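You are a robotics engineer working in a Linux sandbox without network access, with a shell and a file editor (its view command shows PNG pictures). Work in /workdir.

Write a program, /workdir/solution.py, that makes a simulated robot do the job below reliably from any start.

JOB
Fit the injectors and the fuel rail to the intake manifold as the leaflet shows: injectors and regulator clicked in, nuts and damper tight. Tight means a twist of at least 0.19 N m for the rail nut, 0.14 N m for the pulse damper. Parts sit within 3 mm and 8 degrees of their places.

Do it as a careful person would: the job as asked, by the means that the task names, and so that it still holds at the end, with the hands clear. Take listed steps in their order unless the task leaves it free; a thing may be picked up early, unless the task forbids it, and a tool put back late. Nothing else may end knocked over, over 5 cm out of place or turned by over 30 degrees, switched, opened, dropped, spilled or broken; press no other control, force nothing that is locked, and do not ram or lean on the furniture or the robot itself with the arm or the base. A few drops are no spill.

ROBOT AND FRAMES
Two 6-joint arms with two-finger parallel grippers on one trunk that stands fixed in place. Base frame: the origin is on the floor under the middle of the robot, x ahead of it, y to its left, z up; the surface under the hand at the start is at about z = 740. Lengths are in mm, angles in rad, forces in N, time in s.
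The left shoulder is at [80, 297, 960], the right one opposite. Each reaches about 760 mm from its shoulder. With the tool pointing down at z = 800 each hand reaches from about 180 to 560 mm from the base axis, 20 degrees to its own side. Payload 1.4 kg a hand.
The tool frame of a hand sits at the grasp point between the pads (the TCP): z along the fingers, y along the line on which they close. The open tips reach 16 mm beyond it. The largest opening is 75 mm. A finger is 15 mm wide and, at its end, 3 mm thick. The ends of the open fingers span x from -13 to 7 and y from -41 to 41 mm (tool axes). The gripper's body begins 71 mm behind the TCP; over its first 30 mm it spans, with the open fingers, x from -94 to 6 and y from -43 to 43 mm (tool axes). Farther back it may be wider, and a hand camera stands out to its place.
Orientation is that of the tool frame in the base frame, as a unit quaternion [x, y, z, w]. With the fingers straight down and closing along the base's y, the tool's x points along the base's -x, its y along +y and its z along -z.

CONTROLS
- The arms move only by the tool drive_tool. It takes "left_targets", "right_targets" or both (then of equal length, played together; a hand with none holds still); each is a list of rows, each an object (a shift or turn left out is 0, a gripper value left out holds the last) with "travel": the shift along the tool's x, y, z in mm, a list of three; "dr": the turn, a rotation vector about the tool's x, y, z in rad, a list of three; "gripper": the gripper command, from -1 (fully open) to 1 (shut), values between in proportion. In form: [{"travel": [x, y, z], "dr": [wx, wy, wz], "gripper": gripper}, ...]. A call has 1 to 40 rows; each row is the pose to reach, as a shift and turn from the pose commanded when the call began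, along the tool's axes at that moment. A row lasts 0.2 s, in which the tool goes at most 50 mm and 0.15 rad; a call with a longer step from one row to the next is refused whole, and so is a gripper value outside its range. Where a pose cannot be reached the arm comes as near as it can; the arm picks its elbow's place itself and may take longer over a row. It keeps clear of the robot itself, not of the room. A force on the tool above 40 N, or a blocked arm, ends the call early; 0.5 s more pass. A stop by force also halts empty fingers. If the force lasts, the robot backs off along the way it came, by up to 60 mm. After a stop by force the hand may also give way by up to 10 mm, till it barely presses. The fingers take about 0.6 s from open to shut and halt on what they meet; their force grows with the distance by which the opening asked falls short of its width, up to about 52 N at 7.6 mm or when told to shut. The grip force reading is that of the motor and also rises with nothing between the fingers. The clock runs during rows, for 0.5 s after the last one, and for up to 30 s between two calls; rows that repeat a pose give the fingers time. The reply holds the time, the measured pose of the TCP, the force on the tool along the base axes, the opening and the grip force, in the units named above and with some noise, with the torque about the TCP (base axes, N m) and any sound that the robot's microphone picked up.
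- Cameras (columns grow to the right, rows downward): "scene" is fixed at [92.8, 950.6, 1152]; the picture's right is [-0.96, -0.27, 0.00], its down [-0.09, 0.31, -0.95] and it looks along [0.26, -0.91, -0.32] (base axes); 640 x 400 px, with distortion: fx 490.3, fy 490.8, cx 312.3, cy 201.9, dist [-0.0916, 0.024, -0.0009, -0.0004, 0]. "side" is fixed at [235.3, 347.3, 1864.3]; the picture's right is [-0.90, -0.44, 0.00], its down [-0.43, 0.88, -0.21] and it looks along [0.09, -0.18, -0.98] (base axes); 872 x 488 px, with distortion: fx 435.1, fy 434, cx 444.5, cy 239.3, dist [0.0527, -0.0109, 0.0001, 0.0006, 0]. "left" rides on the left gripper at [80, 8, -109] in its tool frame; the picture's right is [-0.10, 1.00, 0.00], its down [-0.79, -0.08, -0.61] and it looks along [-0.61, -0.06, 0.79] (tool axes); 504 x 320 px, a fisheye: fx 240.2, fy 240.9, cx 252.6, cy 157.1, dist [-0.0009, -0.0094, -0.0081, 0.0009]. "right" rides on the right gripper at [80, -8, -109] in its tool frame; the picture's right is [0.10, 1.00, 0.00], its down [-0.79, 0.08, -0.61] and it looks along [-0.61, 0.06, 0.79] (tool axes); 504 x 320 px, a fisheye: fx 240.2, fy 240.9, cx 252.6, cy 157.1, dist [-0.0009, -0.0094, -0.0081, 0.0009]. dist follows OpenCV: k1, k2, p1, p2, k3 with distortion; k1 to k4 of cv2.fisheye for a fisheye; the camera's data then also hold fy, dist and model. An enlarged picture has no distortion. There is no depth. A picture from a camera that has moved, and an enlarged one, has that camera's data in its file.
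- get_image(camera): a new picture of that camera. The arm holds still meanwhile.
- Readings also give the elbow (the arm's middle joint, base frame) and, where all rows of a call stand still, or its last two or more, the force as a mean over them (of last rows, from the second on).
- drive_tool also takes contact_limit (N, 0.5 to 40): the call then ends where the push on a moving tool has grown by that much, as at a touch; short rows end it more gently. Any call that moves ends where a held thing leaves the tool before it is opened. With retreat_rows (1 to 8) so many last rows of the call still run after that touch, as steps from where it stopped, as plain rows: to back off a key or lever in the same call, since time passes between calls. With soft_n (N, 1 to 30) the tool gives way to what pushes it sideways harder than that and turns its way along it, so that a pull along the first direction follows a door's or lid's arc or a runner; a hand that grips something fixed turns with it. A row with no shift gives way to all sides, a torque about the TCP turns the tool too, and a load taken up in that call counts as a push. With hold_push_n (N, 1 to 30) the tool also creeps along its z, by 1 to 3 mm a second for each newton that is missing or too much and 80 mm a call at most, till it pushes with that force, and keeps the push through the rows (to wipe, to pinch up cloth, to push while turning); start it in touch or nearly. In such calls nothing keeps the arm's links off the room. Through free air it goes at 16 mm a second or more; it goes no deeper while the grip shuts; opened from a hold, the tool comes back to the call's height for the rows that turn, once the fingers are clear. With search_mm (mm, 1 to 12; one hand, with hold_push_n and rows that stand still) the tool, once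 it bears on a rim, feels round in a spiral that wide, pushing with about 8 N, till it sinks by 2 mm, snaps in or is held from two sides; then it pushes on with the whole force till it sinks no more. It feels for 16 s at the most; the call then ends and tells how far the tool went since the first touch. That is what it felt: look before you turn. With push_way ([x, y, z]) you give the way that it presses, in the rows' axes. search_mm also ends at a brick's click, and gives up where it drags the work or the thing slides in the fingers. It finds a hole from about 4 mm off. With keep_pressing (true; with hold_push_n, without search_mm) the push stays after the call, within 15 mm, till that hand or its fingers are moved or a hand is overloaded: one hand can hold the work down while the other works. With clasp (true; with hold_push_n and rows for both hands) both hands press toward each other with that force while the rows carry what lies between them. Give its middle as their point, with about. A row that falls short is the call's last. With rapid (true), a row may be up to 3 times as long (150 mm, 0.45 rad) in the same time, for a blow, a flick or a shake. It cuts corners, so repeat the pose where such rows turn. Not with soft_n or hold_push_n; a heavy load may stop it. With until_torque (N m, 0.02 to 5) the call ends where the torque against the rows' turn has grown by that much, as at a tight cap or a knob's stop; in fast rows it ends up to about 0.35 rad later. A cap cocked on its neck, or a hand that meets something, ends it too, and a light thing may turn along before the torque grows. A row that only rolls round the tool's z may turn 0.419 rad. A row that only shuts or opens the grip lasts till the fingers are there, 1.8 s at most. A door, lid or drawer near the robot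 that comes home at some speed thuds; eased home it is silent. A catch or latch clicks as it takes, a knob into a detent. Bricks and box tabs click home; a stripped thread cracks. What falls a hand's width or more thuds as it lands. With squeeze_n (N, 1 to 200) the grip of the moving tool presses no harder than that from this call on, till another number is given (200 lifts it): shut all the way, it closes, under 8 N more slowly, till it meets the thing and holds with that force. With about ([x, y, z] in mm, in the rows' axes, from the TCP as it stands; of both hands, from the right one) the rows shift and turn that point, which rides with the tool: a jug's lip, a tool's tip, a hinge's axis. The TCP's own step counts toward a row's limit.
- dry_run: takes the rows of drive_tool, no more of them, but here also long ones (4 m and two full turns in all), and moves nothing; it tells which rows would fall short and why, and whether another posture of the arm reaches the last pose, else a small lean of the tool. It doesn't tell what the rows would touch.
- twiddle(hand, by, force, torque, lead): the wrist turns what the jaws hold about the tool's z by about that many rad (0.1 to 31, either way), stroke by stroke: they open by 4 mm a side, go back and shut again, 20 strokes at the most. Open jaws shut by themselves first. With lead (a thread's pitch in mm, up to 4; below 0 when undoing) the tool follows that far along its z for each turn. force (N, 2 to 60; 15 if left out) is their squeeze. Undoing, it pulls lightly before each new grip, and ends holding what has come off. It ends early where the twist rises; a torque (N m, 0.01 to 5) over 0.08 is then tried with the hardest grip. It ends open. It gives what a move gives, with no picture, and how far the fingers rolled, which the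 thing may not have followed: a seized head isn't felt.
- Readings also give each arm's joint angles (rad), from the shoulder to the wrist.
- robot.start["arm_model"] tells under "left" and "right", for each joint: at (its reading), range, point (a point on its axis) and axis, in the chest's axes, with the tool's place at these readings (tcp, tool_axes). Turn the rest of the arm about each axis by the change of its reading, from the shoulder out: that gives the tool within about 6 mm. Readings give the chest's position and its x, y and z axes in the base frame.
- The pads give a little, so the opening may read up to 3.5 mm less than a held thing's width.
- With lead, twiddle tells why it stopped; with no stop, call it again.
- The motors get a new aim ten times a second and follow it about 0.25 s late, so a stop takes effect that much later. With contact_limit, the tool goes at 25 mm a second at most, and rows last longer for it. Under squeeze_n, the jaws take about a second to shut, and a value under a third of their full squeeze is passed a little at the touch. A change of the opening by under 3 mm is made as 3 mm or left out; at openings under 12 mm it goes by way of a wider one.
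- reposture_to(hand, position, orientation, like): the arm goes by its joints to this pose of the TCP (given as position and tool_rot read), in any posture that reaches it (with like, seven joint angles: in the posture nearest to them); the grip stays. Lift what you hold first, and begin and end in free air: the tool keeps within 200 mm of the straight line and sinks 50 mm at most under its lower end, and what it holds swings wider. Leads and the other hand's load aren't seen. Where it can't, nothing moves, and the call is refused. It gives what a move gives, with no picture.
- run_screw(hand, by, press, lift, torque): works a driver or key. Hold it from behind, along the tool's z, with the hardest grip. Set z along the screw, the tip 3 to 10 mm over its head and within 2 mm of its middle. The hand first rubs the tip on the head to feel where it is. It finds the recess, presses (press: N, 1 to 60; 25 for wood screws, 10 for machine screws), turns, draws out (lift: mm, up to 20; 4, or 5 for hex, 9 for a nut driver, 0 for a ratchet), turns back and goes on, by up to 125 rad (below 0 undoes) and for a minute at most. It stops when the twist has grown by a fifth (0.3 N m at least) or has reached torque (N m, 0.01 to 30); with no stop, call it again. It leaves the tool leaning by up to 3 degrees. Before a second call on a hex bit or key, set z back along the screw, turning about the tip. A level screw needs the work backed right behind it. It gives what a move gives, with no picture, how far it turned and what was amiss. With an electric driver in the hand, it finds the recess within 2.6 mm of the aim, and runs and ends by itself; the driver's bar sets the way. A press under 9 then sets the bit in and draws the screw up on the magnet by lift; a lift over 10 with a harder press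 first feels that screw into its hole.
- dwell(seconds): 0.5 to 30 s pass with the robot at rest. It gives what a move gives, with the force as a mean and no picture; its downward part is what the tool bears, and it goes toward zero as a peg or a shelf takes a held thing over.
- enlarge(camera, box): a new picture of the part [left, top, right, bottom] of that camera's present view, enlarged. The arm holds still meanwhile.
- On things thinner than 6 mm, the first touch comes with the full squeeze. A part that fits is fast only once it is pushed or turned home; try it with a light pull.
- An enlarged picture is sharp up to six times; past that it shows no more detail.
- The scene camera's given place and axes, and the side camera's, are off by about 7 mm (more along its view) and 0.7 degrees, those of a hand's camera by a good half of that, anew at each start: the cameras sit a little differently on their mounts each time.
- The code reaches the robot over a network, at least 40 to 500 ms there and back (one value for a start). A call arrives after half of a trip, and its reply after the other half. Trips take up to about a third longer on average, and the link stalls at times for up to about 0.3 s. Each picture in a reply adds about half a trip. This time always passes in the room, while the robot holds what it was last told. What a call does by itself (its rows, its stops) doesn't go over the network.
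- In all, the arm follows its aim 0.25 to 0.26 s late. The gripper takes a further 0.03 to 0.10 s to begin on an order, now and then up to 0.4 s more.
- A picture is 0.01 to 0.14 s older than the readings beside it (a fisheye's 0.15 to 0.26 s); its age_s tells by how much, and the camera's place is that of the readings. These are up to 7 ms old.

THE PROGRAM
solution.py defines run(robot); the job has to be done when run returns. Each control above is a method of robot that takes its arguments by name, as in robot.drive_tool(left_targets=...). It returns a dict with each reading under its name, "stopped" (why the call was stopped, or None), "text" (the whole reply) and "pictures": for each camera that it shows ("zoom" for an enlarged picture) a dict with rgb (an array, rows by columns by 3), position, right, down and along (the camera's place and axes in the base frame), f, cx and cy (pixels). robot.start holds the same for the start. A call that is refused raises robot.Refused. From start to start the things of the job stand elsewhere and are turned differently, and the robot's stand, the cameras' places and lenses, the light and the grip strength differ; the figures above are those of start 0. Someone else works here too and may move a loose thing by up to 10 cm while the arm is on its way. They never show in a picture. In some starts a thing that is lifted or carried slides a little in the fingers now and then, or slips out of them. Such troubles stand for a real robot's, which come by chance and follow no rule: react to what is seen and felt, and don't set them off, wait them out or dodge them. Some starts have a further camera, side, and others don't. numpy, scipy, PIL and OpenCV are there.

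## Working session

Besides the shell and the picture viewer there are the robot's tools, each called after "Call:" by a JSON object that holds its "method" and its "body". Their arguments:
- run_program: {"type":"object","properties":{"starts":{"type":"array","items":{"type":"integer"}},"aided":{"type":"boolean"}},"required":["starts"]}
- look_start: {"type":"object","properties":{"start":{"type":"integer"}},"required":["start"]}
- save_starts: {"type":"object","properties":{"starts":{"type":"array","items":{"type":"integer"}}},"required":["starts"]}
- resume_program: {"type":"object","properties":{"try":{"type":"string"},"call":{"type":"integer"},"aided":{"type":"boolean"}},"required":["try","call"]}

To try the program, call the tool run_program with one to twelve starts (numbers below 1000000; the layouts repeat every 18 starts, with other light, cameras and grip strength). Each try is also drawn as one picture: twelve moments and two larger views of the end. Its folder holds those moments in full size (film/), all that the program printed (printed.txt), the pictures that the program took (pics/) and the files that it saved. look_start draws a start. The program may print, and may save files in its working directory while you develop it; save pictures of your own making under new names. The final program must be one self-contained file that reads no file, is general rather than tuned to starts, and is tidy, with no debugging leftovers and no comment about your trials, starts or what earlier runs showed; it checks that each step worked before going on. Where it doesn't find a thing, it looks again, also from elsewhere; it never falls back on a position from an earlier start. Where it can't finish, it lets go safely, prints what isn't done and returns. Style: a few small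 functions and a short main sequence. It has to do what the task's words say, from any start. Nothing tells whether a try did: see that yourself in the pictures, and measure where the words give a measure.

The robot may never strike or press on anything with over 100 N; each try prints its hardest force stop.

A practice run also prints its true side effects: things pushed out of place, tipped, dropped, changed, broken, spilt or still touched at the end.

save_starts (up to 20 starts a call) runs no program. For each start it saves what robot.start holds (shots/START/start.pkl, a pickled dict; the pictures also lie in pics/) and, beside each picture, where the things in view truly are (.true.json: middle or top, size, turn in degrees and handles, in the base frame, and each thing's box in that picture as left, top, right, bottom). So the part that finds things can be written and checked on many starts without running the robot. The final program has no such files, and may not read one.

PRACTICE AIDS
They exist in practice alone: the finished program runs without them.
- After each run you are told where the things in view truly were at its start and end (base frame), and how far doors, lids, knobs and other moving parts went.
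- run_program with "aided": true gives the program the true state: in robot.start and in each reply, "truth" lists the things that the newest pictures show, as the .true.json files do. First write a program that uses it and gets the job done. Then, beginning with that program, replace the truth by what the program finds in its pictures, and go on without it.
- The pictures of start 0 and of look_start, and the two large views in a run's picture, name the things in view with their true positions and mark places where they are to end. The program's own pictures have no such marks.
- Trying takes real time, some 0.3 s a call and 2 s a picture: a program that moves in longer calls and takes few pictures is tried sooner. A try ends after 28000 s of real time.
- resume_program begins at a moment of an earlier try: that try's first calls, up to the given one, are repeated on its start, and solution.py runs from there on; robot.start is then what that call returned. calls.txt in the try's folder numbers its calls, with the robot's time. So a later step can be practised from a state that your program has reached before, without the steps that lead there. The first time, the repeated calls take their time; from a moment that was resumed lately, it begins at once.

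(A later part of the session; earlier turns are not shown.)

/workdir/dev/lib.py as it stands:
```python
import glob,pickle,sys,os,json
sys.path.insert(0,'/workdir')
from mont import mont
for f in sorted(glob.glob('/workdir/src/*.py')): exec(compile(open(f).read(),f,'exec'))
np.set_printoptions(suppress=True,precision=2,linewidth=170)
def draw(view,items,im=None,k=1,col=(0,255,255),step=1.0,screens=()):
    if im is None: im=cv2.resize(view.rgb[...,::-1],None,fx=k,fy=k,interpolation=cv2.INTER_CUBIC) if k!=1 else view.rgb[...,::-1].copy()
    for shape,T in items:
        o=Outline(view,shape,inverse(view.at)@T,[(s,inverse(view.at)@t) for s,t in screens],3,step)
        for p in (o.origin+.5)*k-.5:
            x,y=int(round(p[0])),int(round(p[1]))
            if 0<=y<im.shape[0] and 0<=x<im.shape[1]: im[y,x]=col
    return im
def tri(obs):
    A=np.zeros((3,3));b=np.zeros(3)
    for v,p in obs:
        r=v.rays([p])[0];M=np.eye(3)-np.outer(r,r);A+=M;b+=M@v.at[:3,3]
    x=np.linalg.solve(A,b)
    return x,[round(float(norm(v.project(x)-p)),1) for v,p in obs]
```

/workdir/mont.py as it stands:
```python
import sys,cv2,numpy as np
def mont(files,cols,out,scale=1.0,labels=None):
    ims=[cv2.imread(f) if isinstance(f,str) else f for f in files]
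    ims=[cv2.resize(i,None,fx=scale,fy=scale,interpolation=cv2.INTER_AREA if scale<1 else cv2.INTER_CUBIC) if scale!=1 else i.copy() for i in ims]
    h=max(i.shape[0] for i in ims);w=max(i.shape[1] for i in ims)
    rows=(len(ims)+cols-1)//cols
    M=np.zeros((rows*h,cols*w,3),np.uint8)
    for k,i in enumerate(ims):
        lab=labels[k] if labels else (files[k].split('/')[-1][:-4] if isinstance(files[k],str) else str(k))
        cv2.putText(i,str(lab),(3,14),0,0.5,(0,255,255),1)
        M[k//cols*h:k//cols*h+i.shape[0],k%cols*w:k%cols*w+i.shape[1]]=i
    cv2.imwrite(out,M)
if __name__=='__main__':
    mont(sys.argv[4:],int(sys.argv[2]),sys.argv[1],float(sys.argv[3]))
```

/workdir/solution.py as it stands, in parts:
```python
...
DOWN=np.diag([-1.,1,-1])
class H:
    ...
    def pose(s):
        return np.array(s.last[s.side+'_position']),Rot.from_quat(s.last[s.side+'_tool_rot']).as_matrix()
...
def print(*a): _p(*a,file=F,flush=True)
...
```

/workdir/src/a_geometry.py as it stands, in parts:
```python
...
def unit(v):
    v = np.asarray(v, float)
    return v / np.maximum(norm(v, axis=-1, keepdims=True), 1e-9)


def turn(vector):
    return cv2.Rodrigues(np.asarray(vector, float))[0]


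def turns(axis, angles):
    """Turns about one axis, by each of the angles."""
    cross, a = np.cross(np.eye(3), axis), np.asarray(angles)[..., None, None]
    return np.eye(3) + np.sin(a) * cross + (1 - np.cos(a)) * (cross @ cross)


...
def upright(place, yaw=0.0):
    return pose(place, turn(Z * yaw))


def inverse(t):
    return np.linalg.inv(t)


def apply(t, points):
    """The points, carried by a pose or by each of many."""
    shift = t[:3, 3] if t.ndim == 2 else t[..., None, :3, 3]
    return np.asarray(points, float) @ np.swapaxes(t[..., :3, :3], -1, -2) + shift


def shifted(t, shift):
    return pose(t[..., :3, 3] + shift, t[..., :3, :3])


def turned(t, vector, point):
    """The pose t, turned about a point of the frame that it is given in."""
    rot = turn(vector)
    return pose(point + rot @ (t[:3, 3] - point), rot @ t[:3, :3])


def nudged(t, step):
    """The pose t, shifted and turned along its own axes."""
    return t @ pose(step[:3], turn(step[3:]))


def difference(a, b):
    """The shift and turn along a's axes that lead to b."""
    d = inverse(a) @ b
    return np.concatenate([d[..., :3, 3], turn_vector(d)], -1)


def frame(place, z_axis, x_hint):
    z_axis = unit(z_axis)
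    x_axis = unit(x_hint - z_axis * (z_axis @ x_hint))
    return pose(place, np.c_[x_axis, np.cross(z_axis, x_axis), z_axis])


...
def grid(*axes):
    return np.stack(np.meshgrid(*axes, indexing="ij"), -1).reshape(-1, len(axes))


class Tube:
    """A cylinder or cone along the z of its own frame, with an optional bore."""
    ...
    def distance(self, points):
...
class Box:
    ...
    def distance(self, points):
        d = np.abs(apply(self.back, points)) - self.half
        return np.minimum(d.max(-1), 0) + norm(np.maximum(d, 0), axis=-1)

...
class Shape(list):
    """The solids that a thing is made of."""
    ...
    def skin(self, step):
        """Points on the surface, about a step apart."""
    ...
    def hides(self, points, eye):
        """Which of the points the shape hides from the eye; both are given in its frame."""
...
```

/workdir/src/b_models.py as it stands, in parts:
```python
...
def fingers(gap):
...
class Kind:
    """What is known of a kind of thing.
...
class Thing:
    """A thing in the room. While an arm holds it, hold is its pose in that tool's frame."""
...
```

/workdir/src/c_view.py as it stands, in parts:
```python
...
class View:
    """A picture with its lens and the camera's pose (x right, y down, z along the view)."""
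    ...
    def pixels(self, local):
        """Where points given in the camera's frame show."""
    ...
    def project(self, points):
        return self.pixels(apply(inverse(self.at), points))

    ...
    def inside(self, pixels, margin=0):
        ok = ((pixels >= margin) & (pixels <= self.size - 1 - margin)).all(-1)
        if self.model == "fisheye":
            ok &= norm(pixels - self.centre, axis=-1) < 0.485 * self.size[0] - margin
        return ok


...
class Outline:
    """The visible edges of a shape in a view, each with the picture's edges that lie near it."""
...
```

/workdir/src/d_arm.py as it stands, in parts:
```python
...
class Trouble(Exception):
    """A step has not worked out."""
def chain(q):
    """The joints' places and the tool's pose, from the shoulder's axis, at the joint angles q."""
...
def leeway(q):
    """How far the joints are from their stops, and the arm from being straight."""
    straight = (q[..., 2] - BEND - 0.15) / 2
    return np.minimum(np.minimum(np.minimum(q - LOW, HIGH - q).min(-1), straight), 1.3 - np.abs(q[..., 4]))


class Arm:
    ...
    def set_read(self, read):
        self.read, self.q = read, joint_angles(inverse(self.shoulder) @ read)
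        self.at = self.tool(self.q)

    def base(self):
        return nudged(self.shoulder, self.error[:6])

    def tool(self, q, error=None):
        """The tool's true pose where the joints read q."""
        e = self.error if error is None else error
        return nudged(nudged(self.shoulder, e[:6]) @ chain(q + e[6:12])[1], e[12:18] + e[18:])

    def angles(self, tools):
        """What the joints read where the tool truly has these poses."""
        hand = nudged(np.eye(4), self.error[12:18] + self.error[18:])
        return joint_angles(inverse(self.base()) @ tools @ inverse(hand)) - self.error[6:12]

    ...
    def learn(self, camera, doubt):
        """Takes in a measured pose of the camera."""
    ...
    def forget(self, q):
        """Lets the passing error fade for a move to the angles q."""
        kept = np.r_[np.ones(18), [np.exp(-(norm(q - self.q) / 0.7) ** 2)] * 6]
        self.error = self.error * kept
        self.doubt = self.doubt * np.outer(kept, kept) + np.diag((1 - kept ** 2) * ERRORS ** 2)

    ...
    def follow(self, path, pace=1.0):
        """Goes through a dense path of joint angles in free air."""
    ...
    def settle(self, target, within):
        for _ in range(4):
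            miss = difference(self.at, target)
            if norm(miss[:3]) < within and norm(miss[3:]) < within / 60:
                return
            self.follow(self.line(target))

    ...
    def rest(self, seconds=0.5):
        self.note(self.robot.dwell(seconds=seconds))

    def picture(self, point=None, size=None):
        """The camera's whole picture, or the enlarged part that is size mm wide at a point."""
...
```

```bash
cd /workdir; cat > src/e_routes.py <<'E'


# ---------------------------------------------------------------- keeping clear of things

@functools.lru_cache(maxsize=None)
def hand_skin():
    """Points on the shut hand, the room that each needs, and how each moves with the gap."""
    jaws = np.vstack([Shape(*fingers(0)[:2]).skin(6), Shape(*fingers(0)[2:6]).skin(15)])
    points = np.vstack([jaws, Shape(fingers(0)[6], *HAND_BODY).skin(22)])
    travel = np.sign(points) * Y / 2 * (np.arange(len(points)) < len(jaws))[:, None]
    return points, np.clip(0.06 * norm(points - PINCH, axis=1) - 1, 0, 9), travel


def hand_points(gap):
    points, needs, travel = hand_skin()
    return points + travel * gap, needs


def arm_solids(arm, q, gap):
    """The arm as a list of shapes with their poses."""
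    joints = np.vstack([[0, 0, -90], chain(q + arm.error[6:12])[0]])
    links = Shape(*[Tube(-25, norm(b - a) + 25, 40, at=frame(a, b - a, Y + 0.1)) for a, b in zip(joints, joints[1:])])
    return [(links, arm.base()), (HAND_BODY, arm.tool(q)), (fingers(round(gap)), arm.tool(q))]


def obstacles(arm, but=None, other=True):
    """What the arm must keep clear of, as shapes with their poses."""
    out = [(thing.shape, thing.at) for thing in arm.things if thing is not but and thing.arm is not arm]
    out.append((STAND, arm.base() @ inverse(arm.shoulder)))
    return out + (arm_solids(arm.other, arm.other.q, arm.other.gap) if other else [])


def clearance(points, needs, solids, limit=25.0):
    """For each set of points, the least room to spare; up to a limit."""
    room = np.minimum((points[..., 2] - TABLE - needs).min(-1), limit)
    needs = np.broadcast_to(needs, points.shape[1])
    middle = points.mean(1)
    reach = (norm(points - middle[:, None], axis=-1) + needs).max(1)
    for shape, at in solids:
        back = inverse(at)
        outside = norm(np.maximum(np.abs(apply(back, middle) - shape.middle) - shape.high + shape.middle, 0), axis=1)
        near = np.flatnonzero((outside < reach + limit) & (room > -3))
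        if len(near):
            local = apply(back, points[near].reshape(-1, 3))
            spare = np.maximum(shape.low - local, local - shape.high).max(1) - np.tile(needs, len(near))
            close = spare < np.repeat(room[near], len(needs))
            spare[close] = shape.distance(local[close], limit + needs.max()) - np.tile(needs, len(near))[close]
            room[near] = np.minimum(room[near], spare.reshape(len(near), -1).min(1))
    return room


def room_for(arm, q, gap, solids, load=None):
    """The clearance of the arm, and of what it holds, at each of many joint angles."""
    joints, tools = chain(q + arm.error[6:12])
    hand, needs = hand_points(gap)
    if load:
        hand, needs = np.vstack([hand, apply(load.hold, load.kind.skin)]), np.r_[needs, np.zeros(len(load.kind.skin))]
    hand = apply(arm.base() @ tools @ nudged(np.eye(4), arm.error[12:18] + arm.error[18:]), hand)
    links = np.concatenate([joints[:, :1] + np.linspace(0, 1, 7)[:, None] * (joints[:, 1:2] - joints[:, :1]),
                            joints[:, 2:]], 1)
    return np.minimum(clearance(hand, needs, solids), clearance(apply(arm.base(), links), 42.0, solids))


def reachable(q):
    return np.clip(q, LOW + 0.04 + np.eye(6)[2] * 0.4, HIGH - 0.04)


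def home(arm):
    return pose([270, 390 * arm.sign, 1010], turn(Z * 0.4 * arm.sign) @ DOWN)


def detours(arm, target):
    """Lists of joint angles to pass on the way to a pose, the shortest first."""
    def raised(tool, lift):
        return reachable(arm.angles(shifted(tool, Z * lift)))

    yield []
    for lift in (25, 60, 110, 180):
        level = max(arm.at[2, 3], target[2, 3]) + lift
        ends = [raised(tool, level - tool[2, 3]) for tool in (arm.at, target)]
        yield from (ends[:1], ends[1:], ends, [raised(arm.at, lift), raised(target, lift)])
    yield [raised(arm.at, 60), arm.angles(home(arm)), raised(target, 60)]
    chance = np.random.default_rng(0)
    for _ in range(60):
        backs = [raised(tool @ pose(-Z * chance.uniform(0, 60)), chance.uniform(0, 120)) for tool in (arm.at, target)]
        yield [backs[0], reachable((backs[0] + backs[1]) / 2 + chance.normal(0, 0.35, 6)), backs[1]]


def move(arm, target, within=None):
    """Takes the tool to a pose, by a way that keeps clear of everything."""
    arm.forget(arm.angles(target))
    arm.set_read(arm.read)
    solids, best = obstacles(arm), (-np.inf, None)
    for stops in detours(arm, target):
        stops = [arm.q, *stops, arm.angles(target)]
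        path = np.vstack([arm.q] + [np.linspace(a, b, int(norm(b - a) / 0.04) + 3)[1:] for a, b in zip(stops, stops[1:])])
        room = room_for(arm, path, arm.gap, solids, arm.load)
        gone = np.r_[0, np.cumsum(norm(np.diff(chain(path)[1][:, :3, 3], axis=0), axis=1))]
        wanted = np.minimum(np.minimum(room[0] + 0.15 * gone, room[-1] + 0.15 * (gone[-1] - gone)) - 2, 18)
        best = max(best, ((room - wanted).min(), path), key=lambda pair: pair[0])
        if best[0] >= 0:
            break
    if best[0] < -8:
        raise Trouble(f"the {arm.side} arm finds no free way")
    arm.follow(best[1])
    if within:
        arm.settle(target, within)


def park(arm):
    if norm(arm.at[:3, 3] - home(arm)[:3, 3]) > 30:
        move(arm, home(arm))


def unseen(arm, points, eye, but=None):
    """Which of the points are hidden from the eye."""
    return np.any([shape.hides(apply(inverse(at), points), apply(inverse(at), eye))
                   for shape, at in obstacles(arm, but)], axis=0)


def vantage(arm, point, distance, slope=1.1, tried=(), but=None):
    """A pose from which the arm's camera sees the point well, and from another side than those tried."""
    yaw, fall, away = grid(np.arange(-2.2, 2.3, 0.2), np.arange(0.35, 1.6, 0.12), distance * np.array([1, 1.3, 1.7, 2.2])).T
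    rays = np.c_[np.cos(fall) * np.cos(yaw), np.cos(fall) * np.sin(yaw), -np.sin(fall)]
    rots = turns(Z, yaw) @ DOWN @ turns(Y, fall - 1.26)
    eyes = point - rays * away[:, None]
    tools = pose(eyes - rots @ arm.mount[:3, 3], rots)
    q = arm.angles(tools)
    cost = np.abs(fall - slope) + 2 * np.log(away / distance) + 0.2 * np.abs(q[:, 4:]).sum(1) + 0.1 * norm(q - arm.q, axis=1)
    for eye in tried:
        cost += 1.5 * np.exp(-(norm(rays - unit(point - eye), axis=1) / 0.35) ** 2)
    order = [i for i in np.argsort(cost) if leeway(q[i]) > 0.08][:150]
    free = [i for i, room in zip(order, room_for(arm, q[order], arm.gap, obstacles(arm), arm.load)) if room > 20] if order else []
    for i in free:
        if unseen(arm, point + grid([-8, 8], [-8, 8], [4]), eyes[i], but).mean() < 0.3:
            return tools[i]
    return tools[free[0]] if free else None
E
cat > src/f_sight.py <<'E'


# ---------------------------------------------------------------- finding things

def edge_maps(view, blur):
    """For each of eight directions, how much more of an edge across it each pixel is than its surroundings."""
    dx, dy = (cv2.Sobel(view.smooth, cv2.CV_32F, *order) / 4 for order in ((1, 0), (0, 1)))
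    xx, xy, yy = ((a * b).sum(-1) for a, b in ((dx, dx), (dx, dy), (dy, dy)))
    maps = []
    for a in np.arange(8) * np.pi / 8:
        share = (xx * np.cos(a) ** 2 + xy * np.sin(2 * a) + yy * np.sin(a) ** 2) / (xx + yy + 1e-9)
        edge = (share ** 3 * (xx + yy) / (xx + yy + 0.04)).astype(np.float32)
        maps.append(cv2.GaussianBlur(edge, (0, 0), blur) - cv2.blur(edge, (41, 41)))
    return np.array(maps)


def screens_for(view, but):
    """What may hide a thing in a view, with poses in the camera's frame."""
    back = inverse(view.at)
    others = [(thing.shape, back @ thing.at) for thing in view.arm.things if thing is not but]
    other_hand = view.arm.other
    return view.hand + others + [(shape, back @ other_hand.at) for shape in (fingers(round(other_hand.gap)), HAND_BODY)]


def edge_scores(view, maps, outline, pixels):
    """How well an outline lies on edges, for many places in the picture of its points."""
    bins = np.round(np.arctan2(outline.normal[:, 1], outline.normal[:, 0]) * 8 / np.pi).astype(int) % 8
    whole = np.clip(pixels.round().astype(int), 0, view.size - 1)
    return (maps[bins, whole[..., 1], whole[..., 0]] * view.inside(pixels)).sum(-1) / (len(bins) + 5)


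def sureness(outlines):
    sure = np.concatenate([outline.sure for outline in outlines])
    return sure.sum() / (len(sure) + 8)


def fit_camera(views, manifold, camera, root, schedule):
    """Fits the camera's pose, which is off by root times standard numbers, to the manifold's edges."""
    screens = screens_for(views[0], manifold)
    numbers, doubt, outlines = fit(
        lambda x: [(view, manifold.shape, inverse(nudged(camera, root @ x)) @ manifold.at, screens) for view in views],
        np.ones(6), schedule, 2.5)
    return sureness(outlines), nudged(camera, root @ numbers), root @ doubt @ root.T


def first_sight(arm, view, manifold, reach):
    """The camera's pose, when both it and the manifold's place are still in much doubt."""
    maps, guesses = edge_maps(view, 2.2), []
    shifts = grid(np.arange(-reach, reach, 4.5), np.arange(-1.4 * reach, 1.4 * reach, 4.5), [0])
    for yaw in np.arange(-0.24, 0.25, 0.04):
        at = manifold.at @ upright([0, 0, 0], yaw)
        outline = Outline(view, manifold.shape, inverse(view.at) @ at, [], 1, 14)
        scores = edge_scores(view, maps, outline, view.project(apply(at, outline.points) + shifts[:, None]))
        guesses += [(scores[i], shifted(at, shifts[i])) for i in np.argsort(-scores)[:60]]
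    fits = []
    for _, at in apart(guesses, 25)[:8]:
        camera = manifold.at @ inverse(at) @ view.at
        root = difference_root(camera, manifold.middle)
        fits.append(fit_camera([view], manifold, camera, root, [(12, 3), (9, 2), (6, 1.3), (3, 0.8)]))
    return max(fits, key=lambda found: found[0])


def difference_root(camera, point):
    """The doubt of a camera that may swing round a point which it sees."""
    swings = [difference(camera, turned(camera, axis * 1e-3, point)) * 70 for axis in np.eye(3)]
    return np.transpose([*np.eye(6)[:3] * 12, *swings])


def apart(guesses, gap):
    """The best guesses (score, pose), without those that lie near a better one."""
    kept = []
    for score, at in sorted(guesses, key=lambda guess: -guess[0]):
        if all(norm(at[:3, 3] - other[:3, 3]) + 40 * norm(at[:3, :3] - other[:3, :3]) > gap for _, other in kept):
            kept.append((score, at))
    return kept


def locate(arm, point=None, size=130):
    """Takes pictures and learns from the manifold in them where the camera truly is. Returns the views."""
    manifold = arm.things[0]
    arm.rest()
    views = [arm.picture()] + ([] if point is None else [arm.picture(point, size)])
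    slope = arm.slope()
    root = 2 * np.linalg.cholesky(slope @ arm.doubt @ slope.T + np.diag(SIGHTING ** 2) * 9)
    sure, camera, doubt = fit_camera(views[:1], manifold, views[0].at, root, [(9, 2), (5, 1.2), (3, 0.8)])
    if len(views) > 1:
        sure, camera, doubt = fit_camera(views, manifold, camera, root, [(6, 1.2), (3, 0.8)])
    if sure > 0.5:
        arm.learn(camera, doubt)
    for view in views:
        view.at = arm.at @ arm.mount
    return sure, views


def fit_mount(arm):
    """Learns from the fingers' outlines how the camera sits on the hand."""
    views = []
    for gap in (22, 75):
        arm.jaws(gap)
        arm.rest()
        views.append((arm.picture(apply(arm.at, [-8, 0, 0]), 125), fingers(round(arm.gap, 1))))
    mount = arm.mount
    numbers, _, outlines = fit(lambda x: [(view, shape, inverse(nudged(mount, x)), []) for view, shape in views],
                               [3] * 3 + [0.005] * 3, [(32, 6), (16, 3), (7, 1.2), (4, 0.7)], 1.0)
    if sureness(outlines) > 0.4:
        arm.mount = nudged(mount, numbers)
    return sureness(outlines), numbers
E
cat > dev/tail_common.py <<'E'


# ================================================================ DEV ONLY
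import pickle, time, traceback
np.set_printoptions(suppress=True, precision=2, linewidth=190)
LOG = open("log.txt", "a")
T0 = time.time()
def log(*a):
    print(f"[{time.time()-T0:6.1f}]", *a, file=LOG, flush=True)
DEG = np.array([1, 1, 1, 57.3, 57.3, 57.3])
def truth(reply, name):
    return [t for t in (reply.get("truth") or []) if t["name"] == name]
E
cat > dev/run_survey.py <<'E'
def run(robot):
    things=[];arms=[Arm(robot,s,things) for s in('left','right')]
    arms[0].other,arms[1].other=arms[1],arms[0]
    man=Thing(MANIFOLD,pose([480,-10,TABLE]));things.append(man)
    things.append(Thing(Kind('all',Box([200,-600,0],[900,900,140])),pose([0,0,TABLE])))
    rec=[]
    def keep(v,tag): 
        rec.append(dict(tag=tag,side=v.arm.side,rgb=cv2.imencode('.png',v.rgb)[1],d={k:x for k,x in v.__dict__.items() if k not in('rgb','smooth','arm','hand')},gap=v.arm.gap,mount=v.arm.mount,other=v.arm.other.at))
    try:
        for a in arms: park(a)
        for a in arms:
            log('mount',fit_mount(a))
        for n,a in enumerate(arms):
            move(a,pose([370,110*a.sign,1040],turn(-Z*.35*a.sign)@DOWN@turn(-Y*.15)));a.rest()
            v=a.picture();keep(v,'first');box=things.pop()
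            sure,cam,doubt=first_sight(a,v,man,130 if n==0 else 70)
            log('first',sure,difference(v.at,cam)*DEG)
            if n==0:
                p=man.middle;off=p-apply(v.at@inverse(cam),p);off[2]=0
                man.rest=shifted(man.rest,-off);cam=shifted(cam,-off);log('man',man.rest[:3,3]);a.doubt[:2,:2]+=np.eye(2)*30**2
            else: a.doubt[:2,:2]+=np.eye(2)*10**2
            a.learn(cam,doubt)
            tried=[v.at[:3,3]]
            for slope in (.8,1.3,.6):
                things.append(box);p=apply(man.at,[20,60*a.sign,40]);move(a,vantage(a,p,300,slope,tried,box));things.pop()
                b=a.at;sure,vs=locate(a,p,260);log('loc',a.side,sure,difference(b,a.at)*DEG,a.q);tried.append(vs[0].at[:3,3])
                for v in vs: keep(v,'cal')
            if n==0:
                off=np.r_[a.error[:2],0];man.rest=shifted(man.rest,-off);a.error[:2]=0;a.set_read(a.read);log('man',man.rest[:3,3],truth(robot.start,'intake manifold'))
                for r in rec[1:]: r['d']['at']=shifted(r['d']['at'],-off)
            things.append(box)
            for x,y in ((340,120),(340,380),(540,430),(720,400),(620,200)):
                p=np.array([x,y*a.sign,750.]);t=vantage(a,p,350,1.3,(),box)
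                if t is None: log('no vantage',p);continue
                move(a,t);a.rest();v=a.picture();keep(v,'wide');log('wide',p,v.at[:3,3],a.q)
                r=robot.get_image(camera='scene') if 0 else None
                for th in TR:
                    c=np.array(th['centre'])
                    if max(th['size'])<100 and norm((c-p)[:2])<150 and all(norm(c-d)>45 for d in done) : keep(a.picture(c,150),'zoom');done.append(c)
            park(a);log(a.error.reshape(4,6))
    except Exception: log(traceback.format_exc());print(traceback.format_exc())
    pickle.dump((rec,man.rest,TR),open('rec.pkl','wb'))
_run=run
def run(robot):
    global TR,done
    TR=robot.start.get('truth') or [];done=[]
    _run(robot)
E
cat > build.sh <<'E'
#!/bin/bash
cd /workdir
if [ -n "$1" ]; then cat src/*.py dev/tail_common.py "$@" > solution.py; else cat src/*.py > solution.py; fi
python3 -m py_compile solution.py && wc -l solution.py
E
chmod +x build.sh; ./build.sh dev/run_survey.py
```

```text
961 solution.py
```

Call:
{"method": "run_program", "body": {"starts": [0], "aided": true}}

```text
start 0: the program ran to its end; ended at 114 s after 89 calls; force stops 0; side effects: none; picture: runs/007_start0/film.png
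truly, at the start (base frame, mm): injector seal middle [427.0, 391.0, 772.0], turned -90.0 degrees; injector seal middle [452.0, 359.0, 772.0], turned -90.0 degrees; injector seal middle [428.0, 327.0, 772.0], turned -90.0 degrees; injector seal middle [452.0, 295.0, 772.0], turned -90.0 degrees; rail spacer middle [319.0, -248.0, 783.0], turned -103.0 degrees; rail spacer middle [308.0, -297.0, 783.0], turned -103.0 degrees; fuel rail middle [314.0, 38.0, 777.0], turned -90.0 degrees; fuel injector middle [364.0, 306.0, 749.0], turned -13.0 degrees; fuel injector middle [533.0, 253.0, 749.0], turned -42.0 degrees; fuel injector middle [297.0, 401.0, 749.0], turned -86.0 degrees; fuel injector middle [378.0, 73.0, 753.0], turned -173.0 degrees; rail nut middle [377.0, -261.0, 771.0], turned -103.0 degrees; rail nut middle [366.0, -310.0, 771.0], turned -103.0 degrees; pressure regulator middle [573.0, -301.0, 758.0], turned 25.0 degrees; pulse damper middle [328.0, -346.0, 781.0], turned -103.0 degrees; yellow nut driver middle [441.0, -365.0, 808.0], turned -103.0 degrees
truly, at the end (base frame, mm): injector seal middle [427.0, 391.0, 772.0], turned -90.0 degrees; injector seal middle [452.0, 359.0, 772.0], turned -90.0 degrees; injector seal middle [428.0, 327.0, 772.0], turned -90.0 degrees; injector seal middle [452.0, 295.0, 772.0], turned -90.0 degrees; rail spacer middle [319.0, -248.0, 783.0], turned -103.0 degrees; rail spacer middle [308.0, -297.0, 783.0], turned -103.0 degrees; fuel rail middle [314.0, 38.0, 777.0], turned -90.0 degrees; fuel injector middle [364.0, 306.0, 749.0], turned -13.0 degrees; fuel injector middle [533.0, 253.0, 749.0], turned -42.0 degrees; fuel injector middle [297.0, 401.0, 749.0], turned -86.0 degrees; fuel injector middle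 [378.0, 73.0, 753.0], turned -173.0 degrees; rail nut middle [377.0, -261.0, 771.0], turned -103.0 degrees; rail nut middle [366.0, -310.0, 771.0], turned -103.0 degrees; pressure regulator middle [573.0, -301.0, 758.0], turned 25.0 degrees; pulse damper middle [328.0, -346.0, 781.0], turned -103.0 degrees; yellow nut driver middle [441.0, -365.0, 808.0], turned -103.0 degrees
```

```bash
cd /workdir; cat runs/007_start0/log.txt; cat >> dev/lib.py <<'E'
class Bag: pass
def load_rec(path):
    rec,man,TR=pickle.load(open(path,'rb'));out=[]
    for r in rec:
        v=View.__new__(View);v.__dict__.update(r['d']);v.rgb=cv2.imdecode(r['rgb'],1)
        v.smooth=cv2.GaussianBlur(np.log(v.rgb.astype(np.float32)+12),(0,0),.8)
        v.tag=r['tag'];v.hand=[(fingers(round(r['gap'])),inverse(r['mount']))];v.arm=Bag();v.arm.side=r['side'];v.arm.things=[];v.arm.mount=r['mount'];v.arm.other=Bag();v.arm.other.at=r['other'];v.arm.other.gap=75
        out.append(v)
    return out,man,TR
E
cd dev; python3 - <<'E'
from lib import *
V,man,TR=load_rec('/workdir/runs/007_start0/rec.pkl')
mont([draw(v,[(MANIFOLD.shape,man)],step=3)[:220] for v in V if v.model=='fisheye'],4,'/tmp/a.png',0.9)
E
```

```text
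[   3.4] mount (np.float64(0.7637666660188617), array([-0.04,  2.84,  0.39,  0.01,  0.01, -0.01]))
[   5.7] mount (np.float64(0.7352627265408035), array([ 1.12, -1.04,  4.26,  0.01, -0.01,  0.  ]))
[  10.8] first 0.7252355976463637 [17.02 41.27 44.04  2.75  1.42  4.6 ]
[  10.8] man [427.58 -20.54 740.  ]
[  13.8] loc left 0.761714093849935 [-1.66  3.    2.7  -0.07 -0.3   0.22] [-0.8   0.42  1.47  1.05 -0.33 -1.21]
[  16.1] loc left 0.718672004946076 [-0.93  1.09 -0.52 -0.16 -0.    0.45] [-0.44  0.66  1.04  1.38  0.11 -1.88]
[  19.1] loc left 0.760136666651264 [ 0.59 -0.21 -0.19  0.22  0.71 -0.53] [-0.56 -0.05  2.13  0.45  0.08 -0.02]
[  19.1] man [411.36   2.01 740.  ] []
[  20.5] wide [340. 120. 750.] [ 265.13  172.87 1088.3 ] [-0.57  0.36  1.41  1.36  0.07 -0.01]
[  22.6] wide [340. 380. 750.] [ 251.5   361.95 1088.24] [0.27 0.21 1.62 1.31 0.06 0.02]
[  25.9] wide [540. 430. 750.] [ 374.87  395.34 1056.48] [0.28 0.61 1.07 1.21 0.07 0.02]
[  27.2] wide [720. 400. 750.] [461.31 347.14 978.56] [ 0.13  0.7   1.15  0.7   0.03 -0.1 ]
[  28.7] wide [620. 200. 750.] [ 420.89  239.39 1035.27] [-0.17  0.7   0.96  1.11  0.06 -0.02]
[  30.0] [[ 0.    0.   -1.47  0.01 -0.01 -0.01]
 [-0.01  0.    0.01  0.05 -0.06  0.03]
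 [-0.82 -0.09  0.02  0.    0.    0.  ]
 [ 0.    0.   -0.   -0.    0.   -0.  ]]
[  33.3] first 0.7008047652597157 [-0.65 -0.63 -5.72  3.9  -0.79  2.34]
[  35.8] loc right 0.74251774307101 [-1.21 -3.15  0.08  0.4  -0.44 -0.15] [0.86 0.43 1.45 1.1  0.41 1.19]
[  38.2] loc right 0.6941234147787546 [-1.64 -2.19 -1.11 -0.13 -0.25 -0.51] [ 0.48  0.65  1.02  1.37 -0.03  1.83]
[  41.1] loc right 0.7246435273940273 [0.52 0.43 0.65 0.12 0.81 0.64] [ 0.62 -0.06  2.14  0.45  0.03 -0.01]
[  42.6] wide [ 340. -120.  750.] [ 265.7  -169.89 1088.66] [ 0.61  0.37  1.39  1.36  0.02 -0.03]
[  45.3] wide [ 340. -380.  750.] [ 252.06 -361.89 1089.3 ] [-0.23  0.2   1.6   1.32  0.03 -0.08]
[  48.5] wide [ 540. -430.  750.] [ 375.02 -396.49 1057.  ] [-0.25  0.59  1.07  1.21  0.   -0.08]
[  50.5] wide [ 720. -400.  750.] [ 459.91 -348.36  979.35] [-0.1   0.66  1.18  0.68  0.06  0.03]
[  52.2] wide [ 620. -200.  750.] [ 419.63 -238.84 1034.17] [ 0.2   0.67  0.99  1.09  0.02 -0.03]
[  52.9] [[ 0.3   0.93  2.11  0.    0.01 -0.01]
 [-0.    0.    0.01  0.06 -0.01  0.03]
 [-2.21 -0.91  0.21 -0.01 -0.    0.  ]
 [ 0.    0.    0.    0.    0.    0.  ]]
```

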